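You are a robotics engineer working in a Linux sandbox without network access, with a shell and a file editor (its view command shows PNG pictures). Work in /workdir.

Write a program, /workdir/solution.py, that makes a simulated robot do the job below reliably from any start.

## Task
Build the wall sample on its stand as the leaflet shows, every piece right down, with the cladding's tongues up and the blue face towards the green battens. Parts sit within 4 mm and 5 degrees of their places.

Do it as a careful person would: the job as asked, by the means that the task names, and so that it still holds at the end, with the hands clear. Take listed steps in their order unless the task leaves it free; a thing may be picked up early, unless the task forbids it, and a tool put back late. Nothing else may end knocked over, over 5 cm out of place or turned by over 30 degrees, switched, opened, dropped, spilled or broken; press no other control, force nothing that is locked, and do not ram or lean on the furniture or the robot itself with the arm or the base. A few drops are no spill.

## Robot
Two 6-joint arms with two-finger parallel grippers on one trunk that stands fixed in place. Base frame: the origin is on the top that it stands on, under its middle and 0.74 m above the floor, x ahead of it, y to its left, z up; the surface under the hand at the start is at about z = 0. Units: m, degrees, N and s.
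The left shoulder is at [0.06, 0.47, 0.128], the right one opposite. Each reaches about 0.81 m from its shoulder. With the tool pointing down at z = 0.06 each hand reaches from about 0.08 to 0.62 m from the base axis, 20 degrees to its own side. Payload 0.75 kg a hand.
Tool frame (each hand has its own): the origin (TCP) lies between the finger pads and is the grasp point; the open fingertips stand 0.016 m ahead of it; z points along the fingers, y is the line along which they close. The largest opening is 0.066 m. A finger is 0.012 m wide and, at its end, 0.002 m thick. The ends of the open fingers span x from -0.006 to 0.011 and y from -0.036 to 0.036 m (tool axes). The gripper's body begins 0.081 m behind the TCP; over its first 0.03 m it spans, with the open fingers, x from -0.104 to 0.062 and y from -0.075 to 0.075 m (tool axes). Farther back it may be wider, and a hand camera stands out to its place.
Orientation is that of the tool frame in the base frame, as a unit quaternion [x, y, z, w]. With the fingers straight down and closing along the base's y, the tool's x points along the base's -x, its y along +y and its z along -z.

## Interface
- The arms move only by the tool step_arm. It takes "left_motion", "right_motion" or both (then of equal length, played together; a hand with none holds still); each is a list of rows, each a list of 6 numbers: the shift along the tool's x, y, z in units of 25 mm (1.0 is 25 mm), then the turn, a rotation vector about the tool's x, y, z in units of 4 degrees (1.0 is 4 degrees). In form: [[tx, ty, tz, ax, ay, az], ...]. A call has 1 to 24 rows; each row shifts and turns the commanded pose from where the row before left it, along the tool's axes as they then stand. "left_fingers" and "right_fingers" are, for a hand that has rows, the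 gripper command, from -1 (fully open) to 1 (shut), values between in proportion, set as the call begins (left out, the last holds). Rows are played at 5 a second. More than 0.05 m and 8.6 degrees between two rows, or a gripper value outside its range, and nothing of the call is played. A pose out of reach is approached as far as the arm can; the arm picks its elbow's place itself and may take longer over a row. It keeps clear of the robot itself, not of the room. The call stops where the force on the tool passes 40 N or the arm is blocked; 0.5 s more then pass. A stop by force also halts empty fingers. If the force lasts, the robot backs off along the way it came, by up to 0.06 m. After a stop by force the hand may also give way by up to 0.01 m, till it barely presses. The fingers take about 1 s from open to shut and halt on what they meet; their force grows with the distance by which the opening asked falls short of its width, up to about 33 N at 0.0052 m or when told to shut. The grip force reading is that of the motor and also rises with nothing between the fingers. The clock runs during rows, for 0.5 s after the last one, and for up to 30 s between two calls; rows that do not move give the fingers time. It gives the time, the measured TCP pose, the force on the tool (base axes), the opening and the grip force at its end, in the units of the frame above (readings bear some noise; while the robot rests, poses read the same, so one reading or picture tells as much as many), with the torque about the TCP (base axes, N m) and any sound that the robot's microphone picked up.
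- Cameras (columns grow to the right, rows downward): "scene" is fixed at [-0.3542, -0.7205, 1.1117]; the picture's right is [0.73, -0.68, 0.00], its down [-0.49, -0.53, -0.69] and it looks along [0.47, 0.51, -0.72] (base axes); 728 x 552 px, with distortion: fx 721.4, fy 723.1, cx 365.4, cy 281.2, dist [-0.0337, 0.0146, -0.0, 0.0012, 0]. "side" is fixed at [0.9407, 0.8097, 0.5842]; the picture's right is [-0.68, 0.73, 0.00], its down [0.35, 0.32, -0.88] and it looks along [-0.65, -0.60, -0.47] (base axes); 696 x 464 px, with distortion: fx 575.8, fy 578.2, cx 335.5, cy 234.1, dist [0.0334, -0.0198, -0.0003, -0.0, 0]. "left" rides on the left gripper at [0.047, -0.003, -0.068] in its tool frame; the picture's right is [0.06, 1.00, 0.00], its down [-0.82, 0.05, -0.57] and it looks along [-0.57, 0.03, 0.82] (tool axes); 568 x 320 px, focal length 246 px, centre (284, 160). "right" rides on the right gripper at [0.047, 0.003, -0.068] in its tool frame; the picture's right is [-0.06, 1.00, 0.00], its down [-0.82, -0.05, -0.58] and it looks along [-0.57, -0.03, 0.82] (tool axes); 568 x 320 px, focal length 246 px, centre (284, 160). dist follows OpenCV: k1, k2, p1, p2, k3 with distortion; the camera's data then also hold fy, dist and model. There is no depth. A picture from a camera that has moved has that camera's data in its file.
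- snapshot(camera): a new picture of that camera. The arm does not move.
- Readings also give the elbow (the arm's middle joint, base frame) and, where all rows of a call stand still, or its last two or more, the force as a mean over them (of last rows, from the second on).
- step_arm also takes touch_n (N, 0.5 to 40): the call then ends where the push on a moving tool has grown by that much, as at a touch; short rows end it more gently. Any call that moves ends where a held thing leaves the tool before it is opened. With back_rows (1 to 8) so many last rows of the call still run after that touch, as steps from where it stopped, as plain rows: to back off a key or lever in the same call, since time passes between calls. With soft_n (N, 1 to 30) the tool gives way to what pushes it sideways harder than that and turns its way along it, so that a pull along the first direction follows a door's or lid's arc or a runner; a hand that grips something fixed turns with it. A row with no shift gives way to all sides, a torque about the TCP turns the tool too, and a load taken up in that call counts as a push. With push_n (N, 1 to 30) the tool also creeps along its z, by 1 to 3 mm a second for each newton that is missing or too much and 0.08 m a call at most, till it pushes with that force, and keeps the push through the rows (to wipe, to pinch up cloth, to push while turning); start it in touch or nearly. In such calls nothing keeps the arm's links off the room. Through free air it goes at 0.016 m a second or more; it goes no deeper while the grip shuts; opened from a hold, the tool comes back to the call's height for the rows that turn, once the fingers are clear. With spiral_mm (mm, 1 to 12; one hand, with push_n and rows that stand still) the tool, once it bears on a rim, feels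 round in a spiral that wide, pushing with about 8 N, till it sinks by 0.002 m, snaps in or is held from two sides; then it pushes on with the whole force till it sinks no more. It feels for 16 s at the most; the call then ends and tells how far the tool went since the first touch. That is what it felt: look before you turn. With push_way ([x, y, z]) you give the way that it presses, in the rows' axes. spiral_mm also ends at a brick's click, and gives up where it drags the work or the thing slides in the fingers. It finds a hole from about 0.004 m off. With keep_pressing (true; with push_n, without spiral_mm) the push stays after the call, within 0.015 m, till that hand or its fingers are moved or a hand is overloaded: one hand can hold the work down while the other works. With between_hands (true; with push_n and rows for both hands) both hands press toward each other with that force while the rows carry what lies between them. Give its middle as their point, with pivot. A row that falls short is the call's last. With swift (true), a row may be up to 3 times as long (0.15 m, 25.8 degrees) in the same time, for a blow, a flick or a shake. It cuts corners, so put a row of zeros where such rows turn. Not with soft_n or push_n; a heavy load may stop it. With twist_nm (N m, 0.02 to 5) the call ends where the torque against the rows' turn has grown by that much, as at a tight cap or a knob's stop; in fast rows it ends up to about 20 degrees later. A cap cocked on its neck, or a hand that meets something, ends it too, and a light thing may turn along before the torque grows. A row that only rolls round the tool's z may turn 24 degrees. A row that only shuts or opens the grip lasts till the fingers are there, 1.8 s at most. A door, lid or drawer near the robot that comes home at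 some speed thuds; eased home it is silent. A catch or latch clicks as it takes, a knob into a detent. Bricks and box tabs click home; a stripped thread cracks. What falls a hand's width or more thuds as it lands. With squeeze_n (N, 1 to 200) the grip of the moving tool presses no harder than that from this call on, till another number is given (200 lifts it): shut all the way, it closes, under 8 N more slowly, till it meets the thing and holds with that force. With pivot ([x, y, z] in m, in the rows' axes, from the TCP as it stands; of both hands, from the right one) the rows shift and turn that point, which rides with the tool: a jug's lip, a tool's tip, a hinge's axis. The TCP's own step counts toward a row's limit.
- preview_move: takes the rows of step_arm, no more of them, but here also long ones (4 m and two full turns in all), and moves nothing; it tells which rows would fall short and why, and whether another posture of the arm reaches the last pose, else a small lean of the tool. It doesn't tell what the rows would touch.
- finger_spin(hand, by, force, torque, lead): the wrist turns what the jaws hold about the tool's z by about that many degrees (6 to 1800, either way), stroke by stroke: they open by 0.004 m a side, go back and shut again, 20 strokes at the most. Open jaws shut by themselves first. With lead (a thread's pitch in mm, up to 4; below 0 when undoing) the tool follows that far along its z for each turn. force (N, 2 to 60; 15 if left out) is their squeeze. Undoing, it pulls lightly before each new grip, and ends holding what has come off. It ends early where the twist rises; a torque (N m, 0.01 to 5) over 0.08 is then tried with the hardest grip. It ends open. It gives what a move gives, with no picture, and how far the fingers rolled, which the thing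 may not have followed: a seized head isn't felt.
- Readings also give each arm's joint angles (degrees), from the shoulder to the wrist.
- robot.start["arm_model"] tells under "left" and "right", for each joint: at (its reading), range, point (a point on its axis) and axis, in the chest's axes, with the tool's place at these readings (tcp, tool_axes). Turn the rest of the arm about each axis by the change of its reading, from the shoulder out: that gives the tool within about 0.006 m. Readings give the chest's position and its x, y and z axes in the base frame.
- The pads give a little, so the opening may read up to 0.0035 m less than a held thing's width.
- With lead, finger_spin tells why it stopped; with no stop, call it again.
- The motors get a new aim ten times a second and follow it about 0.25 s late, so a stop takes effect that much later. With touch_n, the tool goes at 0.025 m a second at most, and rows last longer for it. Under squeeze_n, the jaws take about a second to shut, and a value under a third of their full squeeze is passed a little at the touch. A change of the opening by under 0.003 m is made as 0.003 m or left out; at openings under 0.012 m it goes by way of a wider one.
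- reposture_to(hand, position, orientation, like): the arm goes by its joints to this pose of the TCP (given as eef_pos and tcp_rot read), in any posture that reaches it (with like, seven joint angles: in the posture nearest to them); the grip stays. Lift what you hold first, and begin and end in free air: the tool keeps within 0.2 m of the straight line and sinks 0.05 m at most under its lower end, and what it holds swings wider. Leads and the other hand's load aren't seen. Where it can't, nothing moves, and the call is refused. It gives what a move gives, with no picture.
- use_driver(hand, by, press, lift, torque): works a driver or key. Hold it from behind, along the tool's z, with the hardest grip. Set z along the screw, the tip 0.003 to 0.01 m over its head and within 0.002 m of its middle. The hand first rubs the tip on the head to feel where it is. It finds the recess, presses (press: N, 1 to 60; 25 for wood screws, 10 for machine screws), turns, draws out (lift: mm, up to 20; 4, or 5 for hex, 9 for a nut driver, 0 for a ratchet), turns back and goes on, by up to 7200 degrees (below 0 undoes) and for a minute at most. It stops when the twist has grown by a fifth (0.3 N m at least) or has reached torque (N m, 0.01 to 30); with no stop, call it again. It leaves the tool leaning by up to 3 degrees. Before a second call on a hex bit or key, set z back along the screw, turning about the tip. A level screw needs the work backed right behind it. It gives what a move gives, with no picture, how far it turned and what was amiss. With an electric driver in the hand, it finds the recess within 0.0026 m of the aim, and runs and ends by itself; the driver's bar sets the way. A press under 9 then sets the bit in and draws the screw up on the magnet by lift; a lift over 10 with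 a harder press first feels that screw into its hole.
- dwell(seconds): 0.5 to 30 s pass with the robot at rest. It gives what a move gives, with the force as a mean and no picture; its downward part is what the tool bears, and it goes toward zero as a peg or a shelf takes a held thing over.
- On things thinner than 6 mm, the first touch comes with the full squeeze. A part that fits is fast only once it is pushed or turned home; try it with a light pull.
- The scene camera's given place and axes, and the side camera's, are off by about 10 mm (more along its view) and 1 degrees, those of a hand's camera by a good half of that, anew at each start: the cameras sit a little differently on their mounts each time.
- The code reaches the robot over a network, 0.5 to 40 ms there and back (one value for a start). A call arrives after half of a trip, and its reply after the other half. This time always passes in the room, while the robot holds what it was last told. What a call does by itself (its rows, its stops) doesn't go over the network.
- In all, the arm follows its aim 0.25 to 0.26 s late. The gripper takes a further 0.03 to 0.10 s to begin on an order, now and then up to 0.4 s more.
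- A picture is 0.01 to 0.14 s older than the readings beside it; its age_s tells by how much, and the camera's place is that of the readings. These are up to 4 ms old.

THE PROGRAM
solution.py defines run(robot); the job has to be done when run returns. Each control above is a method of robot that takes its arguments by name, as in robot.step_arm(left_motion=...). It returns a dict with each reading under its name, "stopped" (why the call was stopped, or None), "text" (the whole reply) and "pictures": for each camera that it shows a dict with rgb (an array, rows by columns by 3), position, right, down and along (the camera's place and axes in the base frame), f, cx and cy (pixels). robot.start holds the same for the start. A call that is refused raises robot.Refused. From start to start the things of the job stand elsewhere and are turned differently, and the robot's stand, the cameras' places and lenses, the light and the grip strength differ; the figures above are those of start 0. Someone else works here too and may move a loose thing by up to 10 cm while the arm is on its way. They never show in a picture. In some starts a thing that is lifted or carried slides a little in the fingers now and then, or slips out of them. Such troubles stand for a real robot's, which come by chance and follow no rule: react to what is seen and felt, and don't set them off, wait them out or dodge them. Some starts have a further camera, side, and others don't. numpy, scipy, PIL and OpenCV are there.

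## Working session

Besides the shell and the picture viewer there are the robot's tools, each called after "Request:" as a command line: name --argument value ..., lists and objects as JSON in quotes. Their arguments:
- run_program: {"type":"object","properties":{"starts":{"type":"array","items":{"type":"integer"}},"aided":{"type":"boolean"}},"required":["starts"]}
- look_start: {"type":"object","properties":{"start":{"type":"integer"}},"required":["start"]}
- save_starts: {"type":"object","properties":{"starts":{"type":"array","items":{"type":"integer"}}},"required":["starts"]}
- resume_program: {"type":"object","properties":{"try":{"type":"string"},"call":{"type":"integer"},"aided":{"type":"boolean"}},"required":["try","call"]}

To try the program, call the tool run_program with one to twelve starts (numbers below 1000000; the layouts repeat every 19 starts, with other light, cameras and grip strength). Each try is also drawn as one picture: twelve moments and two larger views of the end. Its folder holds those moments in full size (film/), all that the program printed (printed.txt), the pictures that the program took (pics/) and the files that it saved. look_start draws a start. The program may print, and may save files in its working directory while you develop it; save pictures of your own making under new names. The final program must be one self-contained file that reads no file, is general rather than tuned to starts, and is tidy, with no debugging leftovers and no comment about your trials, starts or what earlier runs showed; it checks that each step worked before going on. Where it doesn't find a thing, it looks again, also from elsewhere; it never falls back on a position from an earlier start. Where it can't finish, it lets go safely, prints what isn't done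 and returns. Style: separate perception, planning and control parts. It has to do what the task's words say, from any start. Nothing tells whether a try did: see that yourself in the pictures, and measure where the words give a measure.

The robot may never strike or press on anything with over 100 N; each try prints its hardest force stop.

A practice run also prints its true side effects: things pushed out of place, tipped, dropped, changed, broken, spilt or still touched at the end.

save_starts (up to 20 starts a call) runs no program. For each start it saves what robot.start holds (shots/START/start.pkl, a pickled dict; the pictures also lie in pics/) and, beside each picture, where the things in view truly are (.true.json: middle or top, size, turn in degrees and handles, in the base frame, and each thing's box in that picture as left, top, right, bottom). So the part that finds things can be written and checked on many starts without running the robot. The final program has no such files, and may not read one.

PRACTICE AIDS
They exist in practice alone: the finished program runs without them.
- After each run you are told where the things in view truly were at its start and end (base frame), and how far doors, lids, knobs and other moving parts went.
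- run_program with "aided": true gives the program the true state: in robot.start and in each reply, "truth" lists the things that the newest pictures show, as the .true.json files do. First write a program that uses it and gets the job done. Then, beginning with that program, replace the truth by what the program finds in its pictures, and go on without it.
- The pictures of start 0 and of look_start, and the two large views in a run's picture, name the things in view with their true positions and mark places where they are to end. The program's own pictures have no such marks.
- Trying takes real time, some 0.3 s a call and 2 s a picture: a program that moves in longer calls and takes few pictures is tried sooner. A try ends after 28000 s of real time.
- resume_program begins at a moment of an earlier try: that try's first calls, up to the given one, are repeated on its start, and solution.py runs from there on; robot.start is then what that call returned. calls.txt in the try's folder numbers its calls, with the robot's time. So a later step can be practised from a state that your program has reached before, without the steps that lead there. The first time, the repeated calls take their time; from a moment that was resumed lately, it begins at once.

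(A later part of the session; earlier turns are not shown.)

```bash
cd /workdir; cat src/50_plan.py src/60_control.py
```

```text
# ======================================================================================
# Planning
# ======================================================================================

@dataclass
class Place:
    """Where a part goes, and the stops on its way there, in the stand's axes and in millimetres.

    From the height `guided` down the stand holds it, so it can be let go there if the hand has no room lower.
    """
    kind: Kind
    stops: list
    guided: float = 0

    def pose(self):
        return shift(np.multiply(self.stops[-1], MM))

    def error(self, pose):
        """How far the part's middle is shifted and turned from this place."""
        middle = shift(self.kind.middle)
        return vector_of(inverse(self.pose() @ middle) @ pose @ middle)

    def ways(self):
        """(cost, stops in metres) for the whole way and for those that end early."""
        x, y, z = self.stops[-1]
        early = [(8 + (height - z) / 8, [*self.stops[:-1], (x, y, height)]) for height in range(z + 10, self.guided + 1, 12)]
        return [(cost, np.multiply(stops, MM)) for cost, stops in [(0, self.stops), *early]]


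# In the order of the leaflet's steps.
WALL = [Place(PLASTER, [(-82.4, 0, 62), (-82.4, 0, 39), (-82.4, 0, 12)], 22),
        Place(STRAND, [(-38, 0, 100), (-64, 0, 72), (-64.5, 0, 39), (-64.5, 0, 12)], 22),
        *[Place(CLADDING, [(74.2, 0, 182), (74.2, 0, 163), (74.2, 0, z)], 120) for z in (34, 74, 114)],
        *[Place(BATTEN, [(26, y, 84), (47.5, y, 39), (47.5, y, 12)], 22) for y in (-44.7, 44.7)],
        Place(FIBRE, [(0, 0, 100), (20, 0, 70), (20, 0, 39), (20, 0, 12)], 22),
        Place(INSULATION, [(-24, 0, 203), (-24, 0, 189), (-24, 0, 70), (-24, 0, 64)]),
        *[Place(STUD, [(-24, y * side, z) for y, z in ((60, 203), (60, 189), (60, 92), (53.5, 87), (53.5, 64))]) for side in (-1, 1)],
        Place(PLATE, [(-24, 0, 235), (-24, 0, 217), (-24, 0, 184)])]

TILTS = np.array([0] + [tilt * side for tilt in (7, 14, 21, 30, 45, 60, 75, 90) for side in (-1, 1)]) * DEG
CLOSING = {X: turn(Z, np.pi / 2) @ UPSIDE_DOWN, Y: UPSIDE_DOWN, Z: turn(X, np.pi / 2)}
APPROACH = np.array([0, 0.015, 0.035, 0.06])
REGRASP_COST = 5.0


@dataclass
class Grasps:
    """Ways to hold a thing: tool poses in its axes, the widths between the pads, and how poor each hold is."""
    tools: np.ndarray
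    widths: np.ndarray
    costs: np.ndarray

    def __getitem__(self, which):
        return Grasps(self.tools[which], self.widths[which], self.costs[which])


@cache
def grasps_of(kind):
    rows = []
    for order, (axis, width, points) in enumerate(kind.grips):
        tilts = np.arange(0, 360, 15) * DEG if axis == Z else TILTS
        for rank, point in enumerate(points):
            tools = (shift(np.multiply(point, MM)) @ CLOSING[axis] @ turn(Y, tilts)[:, None] @ [UPRIGHT, HALF_TURN]).reshape(-1, 4, 4)
            free = hand_boxes((width + 4) * MM).at(tools).gap(kind.boxes) > 0.0015
            rows += [(tool, width * MM, 0.3 * order + 0.8 * rank / len(points)) for tool in tools[free]]
    return Grasps(*map(np.array, zip(*rows)))


def pick_opening(width):
    return min(width + 0.016, FULL_OPENING)


def release_opening(width):
    return min(width + 0.007, FULL_OPENING)


def backed_off(tools, distances):
    """Tool poses (..., distances, 4, 4) moved as nearly upward as the plane of the pads allows."""
    closing = tools[..., :3, 1]
    up = [0, 0, 1] - closing * closing[..., 2:]
    return shift((up / np.maximum(norm(up)[..., None], 0.1))[..., None, :] * np.c_[distances]) @ tools[..., None, :, :]


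def swivelled(tools, angle):
    return shift(tools[..., :3, 3]) @ turn(Z, angle) @ shift(-tools[..., :3, 3]) @ tools


def posture_costs(arm, ways, spare=DEG):
    """How awkward each way (..., steps, 4, 4) of the tool is for the arm; infinite where it is out of reach."""
    q = arm.solve(ways)
    slack = arm.slack(q).min(-1)
    lean = np.arccos(np.clip(-ways[..., 0, 2, 2], -1, 1))
    cost = 2 * np.exp(-np.maximum(slack, 0) / (5 * DEG)) + (lean / (45 * DEG)) ** 2
    smooth = np.abs(np.diff(q, axis=-2)).max((-1, -2)) < 35 * DEG
    return np.where((slack > spare) & smooth & (np.abs(ways[..., 0, 2, 1]) < 0.45) & (lean < 100 * DEG), cost, np.inf)


def way_costs(arm, ways, openings, obstacles, least=0.001, spare=DEG):
    """posture_costs for ways (n, steps, 4, 4), raised for tight spots and infinite where the hand would touch."""
    costs = posture_costs(arm, ways, spare)
    for opening in np.unique(openings[np.isfinite(costs)]):
        which = np.isfinite(costs) & (openings == opening)
        gaps = clearance(arm, arm.solve(ways[which]).reshape(-1, 6), hand_boxes(opening), obstacles)
        gaps = gaps.reshape(which.sum(), -1).min(1)
        costs[which] += np.where(gaps > least, 6 / (1 + np.exp(gaps / 0.002)) + 2 * np.exp(-gaps / 0.008), np.inf)
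    return costs


def hold_costs(kind, poses, grasps):
    """Rises with the torque that the thing's weight has about the closing axis."""
    tools = poses @ grasps.tools
    lever = np.cross(kind.centre(poses) - tools[..., :3, 3], tools[..., :3, 1])[..., 2]
    return (lever * kind.volume / 7e-6) ** 2


@dataclass
class Move:
    """One hand's part of a transfer: how it takes the body and, unless that goes to the wall, where it sets it down."""
    cost: float
    arm: ArmModel
    body: Body
    twin: np.ndarray
    grasp: np.ndarray
    width: float
    swivel: float
    spot: np.ndarray = None

    def tool(self):
        return swivelled(self.body.pose() @ self.twin @ self.grasp, self.swivel)

    def opening(self):
        return FULL_OPENING if self.swivel else pick_opening(self.width)


class Planner:
    """Finds which hand takes a part and how, by way of the table where one hold cannot do both ends."""

    def __init__(self, scene):
        self.scene = scene

    def next_move(self, place, bodies):
        """The first move of the best plan that brings one of these bodies to the place, or None."""
        grasps = grasps_of(place.kind)
        ends = self.ends(place, bodies)
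        for swivels, least in (((0,), 0.001), ((0,), -0.005), ((15, -15, 27, -27, 38, -38), 0.001)):
            picks = [(pick, index) for body in bodies for arm in ends
                     for pick, index in self.picks(arm, body, grasps, np.multiply(swivels, DEG), least)]
            moves = [replace(pick, cost=pick.cost + ends[pick.arm][index]) for pick, index in picks]
            best = min(moves, key=lambda move: move.cost, default=None)
            if picks and best.cost > 2 * REGRASP_COST:
                moves += [move for body in bodies for move in self.regrasps([p for p, _ in picks if p.body is body], ends)]
                best = min(moves, key=lambda move: move.cost)
            if picks and np.isfinite(best.cost):
                return best
        return None

    def way_in(self, move, place):
        """The stops on the best way to the place for the body as the hand really holds it, or None."""
        held = Grasps(inverse(move.body.on_carrier())[None], np.array([move.width]), 0)
        costs = self.insertions(move.arm, place, held, [move.body], -0.001, -0.5 * DEG)[:, 0]
        return place.ways()[costs.argmin()][1] if np.isfinite(costs.min()) else None

    def spot_for(self, move, place):
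        """Where to set down the body as the hand really holds it, or None."""
        held = replace(move, cost=0, grasp=inverse(move.body.on_carrier()))
        if move.spot is not None:
            way = backed_off(move.spot @ held.grasp, APPROACH)[None]
            free = move.body.kind.boxes.at(move.spot).gap(self.scene.things(move.body)) > 0.01
            if free and np.isfinite(posture_costs(move.arm, way, -0.5 * DEG)):
                return move.spot
        return next((regrasp.spot for regrasp in self.regrasps([held], self.ends(place, [move.body]))), None)

    def push(self, body, pose):
        """The arm and the tool pose with which shut fingers best press the body down to this pose, or None."""
        high_end = np.sign(body.pose()[2, Y]) * (abs(body.pose()[2, Y]) > DEG) * 0.4 * body.kind.boxes.halves[-1, Y]
        yaw, lean, roll = np.mgrid[0:360:30, 0:31:10, 0:360:30].reshape(3, -1) * DEG
        tools = pose @ shift([0, high_end, body.kind.height]) @ turn(Z, yaw) @ turn(Y, lean) @ turn(Z, roll) @ UPSIDE_DOWN @ raised(-0.016)
        ways = raised(np.linspace(0, body.pose()[2, 3] - pose[2, 3] + 0.025, 5)) @ tools[:, None]
        options = [(cost, arm, tool) for arm in self.scene.arms.values()
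                   for cost, tool in zip(way_costs(arm, ways, np.zeros(len(ways)), self.scene.things(body)), tools)]
        cost, arm, tool = min(options, key=lambda option: option[0])
        return (arm, tool) if np.isfinite(cost) else None

    def ends(self, place, bodies):
        return {arm: self.insertions(arm, place, grasps_of(place.kind), bodies).min(0) for arm in self.scene.arms.values()}

    def insertions(self, arm, place, grasps, bodies, least=0.001, spare=DEG):
        """The cost of each way to the place (rows) with each grasp (columns)."""
        stand, obstacles = self.scene.all_of(STAND)[0].pose(), self.scene.things(*bodies)
        openings, rows = np.array([release_opening(width) for width in grasps.widths]), []
        for cost, stops in place.ways():
            legs = [stand @ shift(np.linspace(a, b, int(norm(b - a) / 0.02) + 2)) for a, b in zip(stops, stops[1:])]
            tools = np.concatenate(legs)[::-1] @ grasps.tools[:, None]
            costs = cost + way_costs(arm, tools, openings, obstacles, least, spare)
            costs[~np.isfinite(posture_costs(arm, backed_off(tools[:, 0], APPROACH[:3]), spare))] = np.inf
            rows.append(costs + np.minimum(posture_costs(arm, backed_off(tools[:, -1], [0, 0.04, 0.08])), 3))
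        return np.array(rows) + grasps.costs + hold_costs(place.kind, stand @ place.pose(), grasps)

    def picks(self, arm, body, grasps, swivels, least):
        """(move, index of its grasp) for each way in which the arm can take the body from where it lies."""
        obstacles = self.scene.things(body)
        for twin in body.kind.twins:
            pose = body.pose() @ twin
            for swivel in swivels:
                ways = backed_off(swivelled(pose @ grasps.tools, swivel), APPROACH)
                openings = np.array([FULL_OPENING if swivel else pick_opening(w) for w in grasps.widths])
                costs = way_costs(arm, ways, openings, Boxes.join([obstacles, body.boxes()]) if swivel else obstacles, least)
                costs += hold_costs(body.kind, pose, grasps) + abs(swivel) / (12 * DEG)
                for index in np.flatnonzero(np.isfinite(costs)):
                    held = body.kind.boxes.at(ways[index, 0] @ inverse(grasps.tools[index]))
                    if not swivel or held.gap(obstacles) > 0.005:
                        yield Move(costs[index], arm, body, twin, grasps.tools[index], grasps.widths[index], swivel), index

    def spots(self, body, count):
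        """Random poses in which the body could rest in a free part of the table, and how crowded each one is."""
        kind, rng = body.kind, self.scene.rng
        rests = [rest @ twin for rest in kind.rests for twin in kind.twins if kind not in SHEETS or rest is kind.rests[0]]
        places = np.c_[rng.uniform(0.1, 0.56, count), rng.uniform(-0.55, 0.55, count), np.zeros(count)]
        poses = shift(places) @ turn(Z, rng.uniform(0, 2 * np.pi, count)) @ np.array(rests)[rng.integers(len(rests), size=count)]
        room = kind.boxes.at(poses).gap(Boxes.join([self.scene.things(body), *[a.foot() for a in self.scene.arms.values()]]))
        inland = np.array([cv2.pointPolygonTest(self.scene.table, place[:2], True) for place in places])
        free = (room > 0.018) & (inland > 0.09)
        return poses[free], 4 * np.exp(-room[free] / 0.025)

    def regrasps(self, picks, ends):
        """Moves to the table from where one more move reaches the wall; failing that, ones that stand the body up."""
        if not picks:
            return
        body, obstacles = picks[0].body, self.scene.things(picks[0].body)
        kind, grasps = body.kind, grasps_of(body.kind)
        spots, crowding = self.spots(body, 2500)
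        picks = sorted(picks, key=lambda pick: pick.cost)
        picks = picks[:20] + picks[20::1 + len(picks) // 40]
        finals = [(arm, twin, index) for arm, costs in ends.items() for index in np.argsort(costs)[:16]
                  if np.isfinite(costs[index]) for twin in kind.twins]

        def costs_at(arm, poses, grasp, width, checked):
            ways = backed_off(poses @ grasp, APPROACH if checked else APPROACH[[0, -1]])
            reach = way_costs(arm, ways, np.full(len(ways), pick_opening(width)), obstacles, 0.003) if checked else posture_costs(arm, ways)
            return reach + hold_costs(kind, poses, Grasps(grasp, width, 0))

        for checked in (False, True):
            down = np.array([pick.cost + costs_at(pick.arm, spots, pick.grasp, pick.width, checked) for pick in picks])
            onward = np.min([ends[arm][i] + costs_at(arm, spots @ twin, grasps.tools[i], grasps.widths[i], checked)
                             for arm, twin, i in finals] + [np.full(len(spots), np.inf)], 0)
            stepping_stone = 40 + 10 * (np.abs(spots[:, 2, 2]) < 0.5) + 40 * norm(spots[:, :2, 3] - [0.35, 0])
            total = down.min(0) + np.minimum(onward, stepping_stone) + crowding + REGRASP_COST * (2 if kind in SHEETS else 1)
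            best = np.argsort(total)[:60]
            spots, crowding = spots[best], crowding[best]
        if len(best) and np.isfinite(total[best[0]]):
            yield replace(picks[down[:, best[0]].argmin()], cost=total[best[0]], spot=spots[0])


# ======================================================================================
# Control
# ======================================================================================

class Setback(Exception):
    """A step did not work, and has to be planned afresh."""


class Drive:
    """Moves one arm so that its joints read what is asked, in spite of their friction.

    Each joint trails its command by a play that opposes its last motion, and the command itself
    carries a bias. Both are learnt from where the joints come to rest.
    """

    PLAY = np.array([0.18, 0.5, 0.42, 0.22, 0.18, 0.15]) * DEG
    ROW_UNITS = np.r_[[0.025] * 3, [4 * DEG] * 3]

    def __init__(self, robot, arm):
        self.robot, self.arm = robot, arm
        self.aim = read_pose(robot.start, arm.hand)
        self.play, self.lag = self.PLAY.copy(), np.zeros(6)
        self.doubt = np.tile(np.diag([0.5 * DEG, 0.1 * DEG]) ** 2, (6, 1, 1))

    def step(self, rows, **options):
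        hand = self.arm.hand
        reply = self.robot.step_arm(**{f"{hand}_motion": rows}, **options)
        self.arm.read(reply)
        if reply["stopped"] or "out of reach" in reply["text"]:
            self.aim, self.lag = read_pose(reply, hand), np.zeros(6)
            self.doubt[:, 0, 0] += DEG ** 2
            raise Setback(f"the {hand} arm stopped: {reply['stopped'] or 'out of reach'}")

    def follow(self, path, pace=0.03, touching=False):
        """Goes through the postures of path, easing in and out; pace is the hand's way in one row."""
        start = self.arm.q
        path = np.array([start, *path])
        legs = np.maximum(travel(self.arm, path[:-1], path[1:]), np.abs(np.diff(path, axis=0)).max(1) * 0.3)
        along = np.r_[0, np.cumsum(legs + 1e-6)]
        speeds = np.ones(int(along[-1] / pace) + 3)
        speeds[[0, -1]], speeds[-2] = 0.4, 0.7
        postures = np.stack([np.interp(np.cumsum(speeds) / speeds.sum() * along[-1], along, joint) for joint in path.T], 1)
        rows = []
        for before, posture in zip([start, *postures], postures):
            self.lag = np.clip(self.lag + (posture - before) / (0.06 * DEG), -1, 1)
            command = posture + self.play * self.lag
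            rows += self.rows_to(link_frames(self.arm.shoulder, command)[-1])
        rows.append([0.0] * 6)
        for first in range(0, len(rows), 24):
            self.step(rows[first:first + 24])
        if not touching:
            self.learn(command, start, along[-1])

    def rows_to(self, aim):
        motion = vector_of(inverse(self.aim) @ aim)
        count = int(max(norm(motion[:3]) / 0.048, norm(motion[3:]) / (8.3 * DEG))) + 1
        part = pose_of(np.r_[0, 0, 0, motion[3:] / count])[:3, :3]
        self.aim = aim
        return [(np.r_[motion[:3] @ np.linalg.matrix_power(part, i), motion[3:]] / count / self.ROW_UNITS).tolist()
                for i in range(count)]

    def learn(self, command, start, distance):
        trail = command - self.arm.q
        sliding = (self.arm.q - start) * self.lag > 0.15 * DEG
        self.lag = np.where(sliding, self.lag, np.clip(trail / self.play, -1, 1))
        self.doubt[:, 0, 0] += (0.03 * DEG) ** 2 + (1.5 * DEG * min(distance, 0.4)) ** 2
        slope = np.c_[np.ones(6), self.lag]
        gain = (self.doubt @ slope[..., None])[..., 0]
        gain /= ((gain * slope).sum(1) + (0.1 * DEG) ** 2)[:, None]
        gain[np.abs(self.lag) < 1] = 0
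        bias, more_play = (gain * (trail - self.play * self.lag)[:, None]).T
        self.doubt -= gain[..., None] @ slope[:, None] @ self.doubt
        self.play = np.clip(self.play + more_play, 0.3 * self.PLAY, 2.5 * self.PLAY)
        self.aim = link_frames(self.arm.shoulder, command - bias)[-1]

    def glide(self, tool, pace=0.015, touching=False):
        """Moves the tool along a straight line."""
        start = self.arm.pose()
        motion = vector_of(inverse(start) @ tool)
        shares = np.linspace(0, 1, int(norm(motion[:3]) / 0.015) + 2)[1:]
        path = self.arm.solve(start @ [pose_of(motion * share) for share in shares])
        if self.arm.slack(path).min() < min(self.arm.slack(self.arm.q), 0) - 1.5 * DEG:
            raise Setback(f"the {self.arm.hand} arm does not reach")
        self.follow(path, pace, touching)

    def miss(self, tool, points):
        """How far points that ride with the tool are from where this pose would have them."""
        return transform(self.arm.pose(), points) - transform(tool, points)

    def settle(self, tool, points, tolerance):
        """Corrects until points that ride with the tool are this near their places, as seen from above."""
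        for _ in range(4):
            if norm(self.miss(tool, points) * [1, 1, 0.3]).max() < tolerance:
                break
            self.glide(tool)

    def press(self, tool, firmness):
        """Lowers the tool past this pose until it is held back by firmness (a distance), then eases off."""
        for extra in (0.001, 0.004, 0.007):
            goal = raised(-firmness - extra) @ tool
            self.glide(goal, touching=True)
            if self.arm.pose()[2, 3] - goal[2, 3] > firmness:
                break
        self.lag[:] = 0
        self.follow([self.arm.q], touching=True)

    def fingers(self, opening):
        command = float(np.clip(1 - 2 * opening / FULL_OPENING, -1, 1))
        self.step([[0.0] * 6], **{f"{self.arm.hand}_fingers": command})
```

```bash
cd /workdir; cat src/65_skills.py src/70_job.py
```

```text
# ---- Skills --------------------------------------------------------------------------

FINGERTIPS = np.array([[x, 0, z] for x in (-0.02, 0.02) for z in (-0.02, 0.016)])
SHUT_HAND = hand_boxes(0)
STRIDE, JAM = 0.011, 0.0035


class Skills:
    """Moves under the eyes of the hand cameras; each raises Setback where it does not work."""

    def __init__(self, robot):
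        self.robot, self.scene = robot, Scene(robot.start)
        self.arms = list(self.scene.arms.values())
        self.drives = {arm: Drive(robot, arm) for arm in self.arms}

    def picture(self, arm):
        return View(self.robot.snapshot(camera=arm.hand)["pictures"][arm.hand], arm, self.scene.other(arm))

    # Getting about

    def go(self, arm, goal, floor=0.0):
        scene = self.scene
        path = route(arm, arm.q, goal, scene.carried(arm), scene.obstacles(arm), scene.rng, floor)
        if path is None:
            raise Setback(f"there is no free route for the {arm.hand} arm")
        for posture in path:
            room = clearance(arm, np.array([arm.q, posture]), scene.carried(arm), scene.obstacles(arm)).min()
            self.drives[arm].follow([posture], 0.035 if room > 0.035 else 0.025)

    def park(self, arm):
        goal = mirrored(arm.hand, PARKED)
        if np.abs(arm.q - goal).max() > 3 * DEG:
            self.go(arm, goal, SURVEY_HEIGHT if self.scene.missing else 0)

    def back_off(self, arm):
        """Lifts the hand, with what it holds, clear of what is around it."""
        scene = self.scene
        distance = rise(arm, arm.pose(), scene.carried(arm) if scene.on(arm) else SHUT_HAND, scene.obstacles(arm), 0.03)
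        start = arm.pose()
        for part in [0.012, distance] if distance > 0.02 else [distance] if distance else []:
            self.drives[arm].glide(backed_off(start, [part])[0], touching=part < distance)

    def tour(self, stops):
        """Pictures from these (arm, posture) stops, high over the table."""
        views = []
        for arm, posture in stops:
            try:
                self.park(self.scene.other(arm))
                self.go(arm, posture, SURVEY_HEIGHT)
                views.append(self.picture(arm))
            except Setback as reason:
                print(f"Leaving out one view: {reason}.")
        return views

    # Taking and setting down

    def take(self, move):
        arm, body, drive = move.arm, move.body, self.drives[move.arm]
        self.park(self.scene.other(arm))
        drive.fingers(move.opening())
        planned = move.tool()
        hover = rise(arm, planned, SHUT_HAND, body.boxes(), 0.03)
        self.go(arm, arm.solve(backed_off(planned, [hover])[0]))
        body.loosen(LEANING / 2)
        view = self.picture(arm)
        self.scene.check_table(view)
        if body in self.scene.bodies:
            self.scene.reconsider(view, body)

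        def aim(distance):
            change = vector_of(inverse(planned) @ move.tool())
            if body not in self.scene.bodies or norm(change[:3]) > 0.012 or norm(change[3:]) > 10 * DEG:
                raise Setback("it is not where it was")
            return backed_off(move.tool(), [distance])[0]

        near = max(hover - 0.024, 0)
        drive.settle(aim(near), FINGERTIPS, 0.002)
        self.confirm(arm, body)
        drive.settle(aim(near), FINGERTIPS, 0.0012)
        for distance in np.linspace(near, 0, int(near / STRIDE) + 2)[1:]:
            drive.glide(aim(distance), touching=True)
            if drive.miss(aim(distance), FINGERTIPS)[:, Z].mean() > JAM:
                raise Setback("the fingers met something")
        self.confirm(arm, body)
        drive.settle(aim(0), FINGERTIPS, 0.0015)
        self.grip(move)
        self.back_off(arm)
        self.watch(body, arm)

    def confirm(self, arm, body):
        body.loosen(2 * CREEP)
        view = self.picture(arm)
        if self.scene.observe(view, [body], may_move=True).get(body, 1) < GOOD_FIT and self.scene.is_gone(view, body):
            self.scene.lose(body)

    def grip(self, move):
        """Shuts the fingers; the pads square the body, which keeps its place within their plane."""
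        arm, body = move.arm, move.body
        self.drives[arm].fingers(0)
        if not -0.006 < arm.opening - move.width < 0.002:
            self.drives[arm].fingers(move.opening())
            self.scene.lose(body)
            raise Setback("the fingers did not close on it")
        slid = vector_of(inverse(arm.pose()) @ move.tool()) * [1, 0, 1, 0, 1, 0]
        body.put(arm.pose() @ pose_of(slid) @ inverse(move.grasp), GRIPPED + abs(move.swivel) * SLIP, arm, arm.pose())
        arm.load_changed()

    def watch(self, body, *arms):
        """Takes new pictures of a held body and of the stand."""
        stands = self.scene.all_of(STAND)
        if body.carrier.opening < 0.005:
            raise Setback("it slipped out of the fingers")
        body.loosen(WOBBLE)
        for stand in stands:
            stand.loosen(CREEP)
        for arm in arms:
            self.scene.observe(self.picture(arm), [*stands, body], may_move=True)

    def let_go(self, body, opening, carrier=None):
        arm = body.carrier
        self.drives[arm].fingers(opening)
        body.put(body.pose(), LEANING / 2, carrier)
        arm.load_changed()

    def set_down(self, move, spot):
        arm, body, drive = move.arm, move.body, self.drives[move.arm]

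        def aim(height):
            return raised(height) @ spot @ inverse(body.on_carrier())

        self.park(self.scene.other(arm))
        self.go(arm, arm.solve(aim(0.03)))
        self.watch(body, arm)
        drive.settle(aim(0.007), body.kind.boxes.at(body.on_carrier()).corners()[0], 0.0015)
        drive.press(aim(0), 0.002)
        self.let_go(body, pick_opening(move.width))
        body.put(body.kind.levelled(body.pose())[0], FLAT)
        self.back_off(arm)
        self.scene.check_table(self.picture(arm))

    # Fitting parts

    def post_observer(self, arm, body, poses):
        """Brings the other hand to where it sees the body pass through these poses."""
        scene, observer = self.scene, self.scene.other(arm)
        self.drives[observer].fingers(FULL_OPENING)
        tools = poses @ inverse(body.on_carrier())
        postures = [arm.q, *arm.solve(np.r_[tools, raised([0.04]) @ tools[-1]])]
        swept = Boxes.join([arm.foot(), body.kind.boxes.at(poses[0]), *[arm.boxes(q) for q in postures]])
        for posture in viewpoints(scene, self.picture(observer), body, poses[-2], swept)[:4]:
            try:
                return self.go(observer, posture)
            except Setback as reason:
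                print(f"Trying another viewpoint: {reason}.")

    def insert(self, move, stops, right_down):
        """Leads the held body through the stops (in the stand's axes) and lets go of it at the last."""
        arm, body, drive = move.arm, move.body, self.drives[move.arm]
        stand, observer = self.scene.all_of(STAND)[0], self.scene.other(arm)

        def aim(stop):
            return stand.pose() @ shift(stop) @ inverse(body.on_carrier())

        def underside():
            return transform(body.on_carrier(), body.kind.boxes.corners()[0, ::2])

        def line_up(stop):
            for _ in range(4):
                drive.settle(aim(stop), underside(), 0.0008)
                self.watch(body, observer)
                if norm(drive.miss(aim(stop), underside()) * [1, 1, 0.3]).max() < 0.0011:
                    break

        def advance(a, b):
            for stop in np.linspace(a, b, int(norm(b - a) / STRIDE) + 2)[1:]:
                drive.glide(aim(stop), touching=True)
                self.watch(body, observer)
                if drive.miss(aim(stop), underside())[:, Z].max() > JAM:
                    return False
            return True

        self.go(arm, arm.solve(aim(stops[0])))
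        self.post_observer(arm, body, stand.pose() @ shift(stops))
        self.watch(body, arm, observer)
        drive.glide(aim(stops[0]))
        for a, b in zip(stops[1:], stops[2:]):
            for attempt in range(6):
                aside = self.scene.rng.normal(0, 0.0007 * (attempt > 1), 3) * [1, 1, 0]
                line_up(a + aside)
                if advance(a, b):
                    break
                drive.glide(aim(a), touching=True)
                if attempt == 2:
                    self.post_observer(arm, body, stand.pose() @ shift(stops))
            else:
                raise Setback("it does not go in")
        if right_down:
            drive.press(aim(stops[-1]), 0.003)
        self.watch(body, observer)
        self.let_go(body, release_opening(move.width), stand)
        self.back_off(arm)

    def push_down(self, arm, tool, height):
        """Presses with shut fingers from this height above the tool pose down to it."""
        drive = self.drives[arm]
        self.park(self.scene.other(arm))
        drive.fingers(0)
        self.go(arm, arm.solve(raised(height + 0.02) @ tool))
        drive.settle(raised(height + 0.006) @ tool, FINGERTIPS, 0.0015)
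        for level in np.linspace(height, 0, int(height / STRIDE) + 2):
            drive.glide(raised(level) @ tool, touching=True)
            if drive.miss(raised(level) @ tool, FINGERTIPS)[:, Z].mean() > JAM:
                break
        drive.press(arm.pose(), 0.005)
        self.back_off(arm)


# ======================================================================================
# The job
# ======================================================================================

class Unfinished(Exception):
    """The job cannot go on."""


class Job:
    ATTEMPTS = 9

    def __init__(self, robot):
        self.skills = Skills(robot)
        self.scene, self.arms = self.skills.scene, self.skills.arms
        self.planner = Planner(self.scene)
        self.built = []
        self.unfound = 0

    def build(self):
        self.survey()
        for place in WALL:
            self.install(place)

    # Finding things

    def whole_table(self, scatter):
        """Stops for a tour over the whole table, scattered by this angle around the usual ones."""
        return [(arm, np.clip(q + self.scene.rng.uniform(-1, 1, 6) * [1, 0, 0, 1, 0, 3] * scatter, *arm.range))
                for arm in self.arms for q in mirrored(arm.hand, SURVEY)]

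    def survey(self):
        for arm in self.arms:
            with suppress(Setback):
                self.skills.drives[arm].follow([arm.q - [0, 14 * DEG, 0, 0, 0, 0]])
        for scatter in (0, 8 * DEG, 12 * DEG):
            views = self.skills.tour(self.whole_table(scatter))
            if STAND in self.scene.missing:
                self.scene.calibrate(views)
            if STAND not in self.scene.missing:
                self.scene.search(views)
            if not self.scene.missing:
                break
        if STAND in self.scene.missing:
            raise Unfinished("the stand was not found")
        self.unfound = len(self.scene.missing)

    def loose(self, kind):
        """The loose bodies of a kind, after a search for whatever has gone missing."""
        scene = self.scene

        def at_hand():
            return [body for body in scene.all_of(kind) if body.carrier is None and STAND not in scene.missing]

        views = []
        for scatter in (None, 0, 10 * DEG):
            if at_hand() and len(scene.missing) <= self.unfound:
                break
            if scatter is not None:
                views += self.skills.tour(self.whole_table(scatter))
            elif scene.lost:
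                spots = [body.pose()[:3, 3] for body in scene.lost]
                views += self.skills.tour(survey_near([self.skills.picture(arm) for arm in self.arms], spots, scene.things(), 7))
            for view in views:
                scene.check_table(view)
            if views:
                scene.search(views)
        self.unfound = len(scene.missing)
        if not at_hand():
            raise Unfinished(f"the {'stand' if STAND in scene.missing else kind.name} was not found")
        return at_hand()

    # Building

    def install(self, place):
        for _ in range(self.ATTEMPTS):
            bodies = self.loose(place.kind)
            move = self.planner.next_move(place, bodies)
            if move is None:
                self.scene.lose(bodies[0])
                continue
            try:
                self.transfer(move, place)
            except Setback as reason:
                print(f"Trying the {place.kind.name} again: {reason}.")
                self.recover(move, place)
            if move.body.carrier is not None and self.seat(move.body, place):
                self.built.append(move.body)
                return
        raise Unfinished(f"the {place.kind.name} could not be fitted")

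    def transfer(self, move, place):
        """Takes the body into the wall or, where this hold does not allow that, to a better spot on the table."""
        self.skills.take(move)
        stops = self.planner.way_in(move, place) if move.spot is None else None
        if stops is None:
            self.put_by(move, place)
        else:
            self.skills.insert(move, stops, np.allclose(stops[-1], place.pose()[:3, 3]))

    def put_by(self, move, place):
        spot = self.planner.spot_for(move, place)
        if spot is None:
            raise Setback("there is no room to set it down")
        self.skills.set_down(move, spot)

    def recover(self, move, place):
        """Frees the hand after a setback."""
        arm, body = move.arm, move.body
        for _ in range(4):
            try:
                if body.carrier is arm and arm.opening < 0.005:
                    self.skills.let_go(body, move.width, self.scene.all_of(STAND)[0])
                self.skills.back_off(arm)
                if body.carrier is arm:
                    self.put_by(replace(move, spot=None), place)
                return
            except Setback as reason:
                print(f"Freeing the {arm.hand} hand again: {reason}.")
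        if body.carrier is arm:
            raise Unfinished(f"the {place.kind.name} could not be set down")

    def seat(self, body, place):
        """Checks that a body that was let go sits in its place, and presses it down where it stands proud."""
        stand = body.carrier
        for pushes_left in (2, 1, 0):
            if norm(body.on_carrier()[:2, 3] - place.pose()[:2, 3]) > 0.012:
                break
            merit = self.scene.find_released([self.skills.picture(arm) for arm in self.arms], body, stand.pose() @ place.pose())
            error = place.error(body.on_carrier())
            if merit < 0.1:
                break
            if norm(error[:2]) < 0.003 and error[Z] < 0.002 and norm(error[3:]) < 3 * DEG:
                return True
            push = self.planner.push(body, stand.pose() @ place.pose())
            if not pushes_left or push is None or norm(error[:2]) > 0.005:
                body.put(body.pose(), LEANING)
                return False
            with suppress(Setback):
                self.skills.push_down(*push, max(error[Z], 0))
        self.scene.lose(body)
        return False

    def stand_clear(self):
        for arm in self.arms:
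            with suppress(Setback):
                self.skills.park(arm)


def run(robot):
    job = Job(robot)
    try:
        job.build()
        print("The wall sample is built.")
    except Unfinished as reason:
        print(f"Not done, as {reason}. Still to be fitted: {', '.join(place.kind.name for place in WALL[len(job.built):])}.")
    job.stand_clear()
```

```bash
cd /workdir; cat dev/x_trace.py dev/x_ctl.py dev/st.py dev/mock.py build.py tmp/v1.py tmp/v2.py
```

```text
# ---- development tracing (not part of the program) ----
def _instrument():
    import pickle,time,os,functools,traceback
    np.set_printoptions(suppress=True,precision=1,linewidth=220)
    os.makedirs('st',exist_ok=True);F=open('trace.txt','w',buffering=1);S=dict(n=0,pic=0,t0=time.time(),truth={},reply={},depth=0,scene=None)
    NAME={STAND:'sample stand',PLASTER:'plasterboard piece',STRAND:'strand board piece',FIBRE:'fibre board piece',BATTEN:'treated batten',STUD:'tenoned stud',INSULATION:'insulation block',PLATE:'top plate',CLADDING:'cladding board'}
    U=spread(1,1)
    import sys,types
    M=sys.modules['sol']=types.ModuleType('sol')
    for c in (Scene,Belief,ArmModel,Body,Kind,Boxes): c.__module__='sol';setattr(M,c.__name__,c)
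    def log(*a): F.write(f"{S['n']:4d} {time.time()-S['t0']:4.0f} "+' '*S['depth']+' '.join(map(str,a))+'\n')
    class Robot:
        def __init__(s,r): s.r=r;s.start=r.start;s.Refused=r.Refused
        def __getattr__(s,name):
            def call(**k):
                r=getattr(s.r,name)(**k);S['n']+=1
                if name=='snapshot': S['truth']=r.get('truth',[]);S['picture']=r['pictures'][k['camera']]
                else:
                    S['reply']=r
                    if r['stopped']: log('STOPPED',r['stopped'])
                return r
            return call
    def true_of(body):
        T=[t for t in S['truth'] if t['name']==NAME.get(body.kind)];st=[t for t in S['truth'] if t['name']=='sample stand'];sb=S['scene'].all_of(STAND)
        if st and sb: S['C']=sb[0].pose()@inverse(shift([*st[0]['centre'][:2],0])@turn(Z,st[0]['yaw']*DEG))
        if not T or 'C' not in S or body.kind is STAND: return ''
        p=inverse(S['C'])@body.pose();c=transform(p,np.array([[0,0,body.kind.height/2]]))[0];t=min(T,key=lambda t:norm(c-t['centre']))
        e=(c-t['centre'])/MM
        if sb: e=e@(inverse(S['C'])@sb[0].pose())[:3,:3]
        return f"err{e} yaw{(np.arctan2(p[1,0],p[0,0])/DEG-t['yaw']+90)%180-90:.1f} tilt {np.arccos(abs(p[2,2]).clip(0,1))/DEG:.1f}/{t['tilt']}"
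    def wrap(cls,name,before=None,after=None):
        f=getattr(cls,name)
        @functools.wraps(f)
        def g(*a,**k):
            if before: log(name,before(*a,**k))
            S['depth']+=bool(before)
            try: r=f(*a,**k)
            except Exception as e: log(name,'raised',repr(e));raise
            finally: S['depth']-=bool(before)
            if after:
                t=after(r,*a,**k)
                if t: log(name,'->',t)
            return r
        setattr(cls,name,g)
    def mv(m): return 'None' if m is None else f"{m.body.kind.name} {m.arm.hand} w{m.width/MM:.0f} lean{np.arccos(-m.tool()[2,2])/DEG:.0f} cost{m.cost:.0f} at{m.tool()[:3,3]/MM} grasp{m.grasp[:3,3]/MM} {'' if m.spot is None else 'spot'+str(m.spot[:3,3]/MM)}"
    def followed(r,d,path,pace=0,touching=False):
        a=d.arm;e=vector_of(inverse(a.pose(path[-1]))@a.pose());e=(a.pose()[:3,3]-a.pose(path[-1])[:3,3])/MM
        return f"{a.hand[0]}{'T' if touching else ' '} n{len(path)} e{e} dq{((a.q-path[-1])/DEG*10).round().astype(int)} F{np.round(S['reply'][a.hand+'_force']).astype(int)}"+(f" q{(a.q/DEG).round().astype(int)} play{(d.play/DEG*100).round().astype(int)}" if pace>.02 else '')
    wrap(Drive,'follow',None,followed)
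    wrap(Drive,'fingers',None,lambda r,d,o:f'{o/MM:.1f} reads {d.arm.opening/MM:.1f} force {S["reply"][d.arm.hand+"_grip_force"]}')
    wrap(Drive,'press',lambda *a:'')
    def pictured(v,k,arm):
        S['scene']=k.scene;p=dict(S['picture']);p['rgb']=cv2.imencode('.png',p['rgb'])[1]
        pickle.dump(dict(scene=k.scene,hand=arm.hand,picture=p,truth=S['truth']),open(f"st/{S['n']:04d}.pkl",'wb'))
    wrap(Skills,'picture',None,pictured)
    ob=Scene.observe;tr=Scene.track
    def track(s,view,body,extra=None):
        f=tr(s,view,body,extra);S.setdefault('fits',{}).setdefault(body,[]).append(f);return f
    def observe(s,view,bodies,may_move=False):
        S['fits']={};P={b:inverse(view.arm.pose(view.q)@view.arm.camera_mount())@b.pose() for b in bodies};r=ob(s,view,bodies,may_move)
        if may_move or len(s.missing)<3 and S['depth']>1:
            for b in r:
                d=vector_of(inverse(P[b])@inverse(view.camera)@b.pose())/U
                log(f" see {view.arm.hand[0]} {b.kind.name[:6]:6} n{S['fits'][b][0].count} q",'/'.join(f'{f.quality:.2f}' for f in S['fits'][b]),'d',d,true_of(b))
        return r
    Scene.observe=observe;Scene.track=track
    wrap(Scene,'search',lambda s,v:len(v),lambda r,s,v:f'missing {[k.name for k in s.missing]}')
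    wrap(Scene,'lose',lambda s,b:b.kind.name)
    wrap(Scene,'likeliest',None,lambda r,s,v,k,p,m,*a:None if np.allclose(r,p) or not a else f'SWITCH {k.name} {vector_of(inverse(p)@r)/U}')
    wrap(Scene,'find_released',lambda *a:'',lambda r,s,v,b,p:f'merit {r:.2f} off {vector_of(inverse(p)@b.pose())/U} {true_of(b)}')
    wrap(Planner,'next_move',None,lambda r,*a:mv(r))
    for n in ('take','set_down','insert','push_down','back_off','post_observer','let_go','tour'): wrap(Skills,n,lambda *a:'')
    wrap(Skills,'grip',None,lambda r,k,m:f"slid {vector_of(m.body.on_carrier()@m.grasp)/U}")
    wrap(Job,'seat',lambda j,b,p:b.kind.name,lambda r,*a:str(r))
    wrap(Job,'recover',lambda *a:'')
    global run,print
    plain,show=run,print
    def print(*a): log('PRINT',*a);show(*a)
    def run(robot):
        try: plain(Robot(robot))
        except Exception: print(traceback.format_exc()[-900:])
        show(f"calls {S['n']} real {time.time()-S['t0']:.0f} cpu {time.process_time():.0f} t {S['reply']['t']}")


_instrument()
import sys,pickle,time
def run(robot):
    B=Belief();A={h:ArmModel(robot.start,h,B) for h in HANDS};D={h:Drive(robot,A[h]) for h in HANDS};rng=np.random.default_rng(int(robot.start['right_eef_pos'][0]*1e4));log=[]
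    for h in HANDS: D[h].follow([A[h].q-[0,14*DEG,0,0,0,0]],touching=True)
    def move(goals,n,kind):
        rows={}
        for h in HANDS:
            d=D[h];a=joint_angles(A[h].shoulder,d.aim);b=joint_angles(A[h].shoulder,goals[h]);sp=np.ones(n)
            if n>2: sp[[0,-1]]=.4;sp[-2]=.7
            rows[h]=sum([d.rows_to(link_frames(A[h].shoulder,a+(b-a)*s)[-1]) for s in np.cumsum(sp)/sp.sum()],[])
        m=max(map(len,rows.values()))+kind%3
        r=robot.step_arm(**{f'{h}_motion':rows[h]+[[0.]*6]*(m-len(rows[h])) for h in HANDS})
        log.append(dict(n=n,zeros=kind%3,aim={h:D[h].aim for h in HANDS},reply={k:v for k,v in r.items() if k!='pictures'}))
    t0=time.time()
    for k in range(6):
        C={}
        for h in HANDS:
            s=1 if h=='left' else -1
            C[h]=shift([rng.uniform(.22,.36),s*rng.uniform(.17,.33),.255])@turn(Z,rng.uniform(-1,1))@turn(Y,np.pi-rng.uniform(.1,.3))
        move(C,16,1)
        if k==0: move(C,3,1)
        off={h:np.zeros(6) for h in HANDS}
        for i in range(18):
            for h in HANDS:
                if i%6<3: off[h]=off[h]*[0,0,1,0,0,0]+rng.normal(size=6)*spread([1.5,1.5,1.5],.4)
                else: off[h]=off[h]+spread([0,0,9*(1 if i%12<6 else -1)],0)
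            move({h:shift(C[h][:3,3])@pose_of(off[h])@shift(-C[h][:3,3])@C[h] for h in HANDS},(1,3)[k%2],k)
    pickle.dump(dict(start={k:v for k,v in robot.start.items() if k!='pictures'},log=log),open('log.pkl','wb'));print(len(log),time.time()-t0,log[-1]['reply']['text'])
"""load saved moments of traced runs"""
import sys;sys.path[:0]=['/workdir/dev','/workdir/tmp']
from off import *
KK={k.name:k for k in (*KIND.values(),RACK)}
def moments(run): return sorted(int(os.path.basename(f)[:4]) for f in glob.glob(f'/workdir/runs/{run}/st/*.pkl'))
def moment(run,n):
    D=pickle.load(open(f'/workdir/runs/{run}/st/{n:04d}.pkl','rb'));S=D['scene']
    for b in S.bodies+S.lost: b.kind=KK[b.kind.name]
    S.missing=[KK[k.name] for k in S.missing];p=D['picture'];p['rgb']=cv2.imdecode(p['rgb'],1);a=S.arms[D['hand']]
    return S,View(p,a,S.other(a)),D
def held(S): return next((b for b in S.bodies if isinstance(b.carrier,ArmModel)),None)
def crop(S,v,body,k=4,size=(200,130),raw=False,D=None):
    o=draw(v,[] if raw else [(b.kind,b.pose()) for b in S.bodies],k);c=v.pixels(transform(inverse(v.camera),body.kind.centre(body.pose())[None]))[0]
    x=int(np.clip(c[0]-size[0]/2,0,v.image.shape[1]-size[0])*k);y=int(np.clip(c[1]-size[1]/2,0,v.image.shape[0]-size[1])*k)
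    return o[y:y+int(size[1]*k),x:x+int(size[0]*k)]
"""Runs the job on a perfect kinematic robot with perfect perception: tests planning only."""
import sys;sys.path[:0]=['/workdir/dev','/workdir/tmp']
from s4 import *
import traceback
class Mock:
    Refused=RuntimeError
    def __init__(s,start):
        s.start=start;s.pose={h:read_pose(start,h) for h in HANDS};s.open={h:.066 for h in HANDS};s.calls=0;s.pics=0;s.rows=0;s.width=0;s.worst=[]
    def step_arm(s,**k):
        s.calls+=1
        for h in HANDS:
            if f'{h}_motion' in k:
                for r in k[f'{h}_motion']: s.pose[h]=s.pose[h]@pose_of(np.array(r)*Drive.ROW_UNITS);s.rows+=1
            if f'{h}_fingers' in k: s.open[h]=max(.033*(1-k[f'{h}_fingers']),s.width)
        r=dict(stopped=None,text='')
        for h in HANDS: r.update({f'{h}_eef_pos':s.pose[h][:3,3],f'{h}_tcp_rot':Rotation.from_matrix(s.pose[h][:3,:3]).as_quat(),f'{h}_gripper_width':s.open[h]})
        return r
def work(s,verbose=False):
    D=survey_log(s);R=Mock(D['start']);S=load(s);S.lost=[];S.rng=np.random.default_rng(int(os.environ.get('SEED',0)));out=[f'{s}:'];t0=time.time()
    sol.Scene=lambda start:S
    sol.print=lambda *a:out.append('<<'+' '.join(map(str,a))+'>>')
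    Drive.PLAY=np.full(6,1e-9);Drive.learn=lambda *a:None
    Drive.press=lambda d,tool,f:d.glide(tool)
    J=Job(R);K=J.skills
    for a in K.arms:
        a.q=mirrored(a.hand,PARKED);R.pose[a.hand]=link_frames(a.shoulder,a.q)[-1];K.drives[a].aim=R.pose[a.hand]
    def picture(arm):
        R.pics+=1;v=View(D['start']['pictures'][arm.hand],arm,S.other(arm));return imagined(v,arm.q)
    K.picture=picture;S.observe=lambda *a,**k:{};S.reconsider=lambda *a:None;J.survey=lambda:None;S.search=lambda v:[S.add(b.kind,b.pose(),FLAT) for b in list(S.lost)]
    K.tour=lambda stops:[picture(K.arms[0])]
    def fr(views,body,pose): body.put(pose,FLAT,body.carrier);return 1
    S.find_released=fr
    g=K.grip
    def grip(m):
        R.width=m.width;g(m);R.width=0
        out.append(f"{m.body.kind.name[:2]}.{m.arm.hand[0].upper()}{m.width/MM:.0f}@{np.arccos(-m.tool()[2,2])/DEG:.0f}={m.cost:.0f}")
    K.grip=grip
    po=K.post_observer
    def post(arm,body,poses):
        po(arm,body,poses);o=S.other(arm);st=S.all_of(STAND)[0]
        out.append(f'[{expected_error(picture(o),body.kind,poses[-2],st,S.things(body,st))/MM:.1f}]')
    K.post_observer=post
    r0=sol.route
    def route(arm,a,b,carried,obs,*x):
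        t=time.time();p=r0(arm,a,b,carried,obs,*x)
        if p is None or time.time()-t>3:
            pickle.dump((arm,a,b,carried,obs),open(f'/workdir/tmp/route_{s}_{R.calls}.pkl','wb'));out.append(f'(route {R.calls} {time.time()-t:.0f}s)')
        if p is None and os.environ.get('STOP'): raise Unfinished('route')
        if p is not None:
            P=np.array([a,*p]);g=clearance(arm,np.concatenate([np.linspace(u,v,40) for u,v in zip(P,P[1:])]),carried,obs)
            if g.min()<.012: out.append(f'(gap {g[0]/MM:.0f}/{g.min()/MM:.0f}/{g[-1]/MM:.0f})')
        return p
    sol.route=route
    try: J.build();J.stand_clear()
    except Exception as e: out.append('FAIL '+(repr(e) if isinstance(e,Unfinished) else traceback.format_exc()))
    sol.route=r0
    return ' '.join(out)+f' calls {R.calls} rows {R.rows} pics {R.pics} {time.time()-t0:.0f}s'
if __name__=='__main__':
    from multiprocessing import Pool
    for o in Pool(2,maxtasksperchild=1).imap(work,list(map(int,sys.argv[1:])) or STARTS,1): print(o,flush=True)
import glob,sys
extra=[a for a in sys.argv[1:]]
s=''.join(open(f).read() for f in sorted(glob.glob('/workdir/src/*.py')))
open('/workdir/dev/sol.py','w').write(s.rstrip()+'\n')
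open('/workdir/solution.py','w').write(s.rstrip()+'\n'+''.join('\n\n'+open(f).read() for f in extra))
import sys;sys.path[:0]=['/workdir/dev']
from st import *
run=sys.argv[1];ims=[]
for n in map(int,sys.argv[2:]):
    S,v,D=moment(run,n);b=held(S) or S.all_of(STAND)[0];S.observe(v,[*S.all_of(STAND),b],True)
    own=b.carrier is v.arm
    ims+=[crop(S,v,b,*((1.6,(500,320)) if own else (4,(200,128))),raw=r) for r in (True,False)]
mont(ims,'tmp/a.png',2)
import sys;sys.path[:0]=['/workdir/dev']
from st import *
run=sys.argv[1];ims=[]
for n in map(int,sys.argv[2:]):
    S,v,D=moment(run,n)
    ims+=[cv2.resize(D['picture']['rgb'][...,::-1],None,fx=1.7,fy=1.7,interpolation=cv2.INTER_CUBIC)]
mont(ims,'tmp/a.png',2)
```

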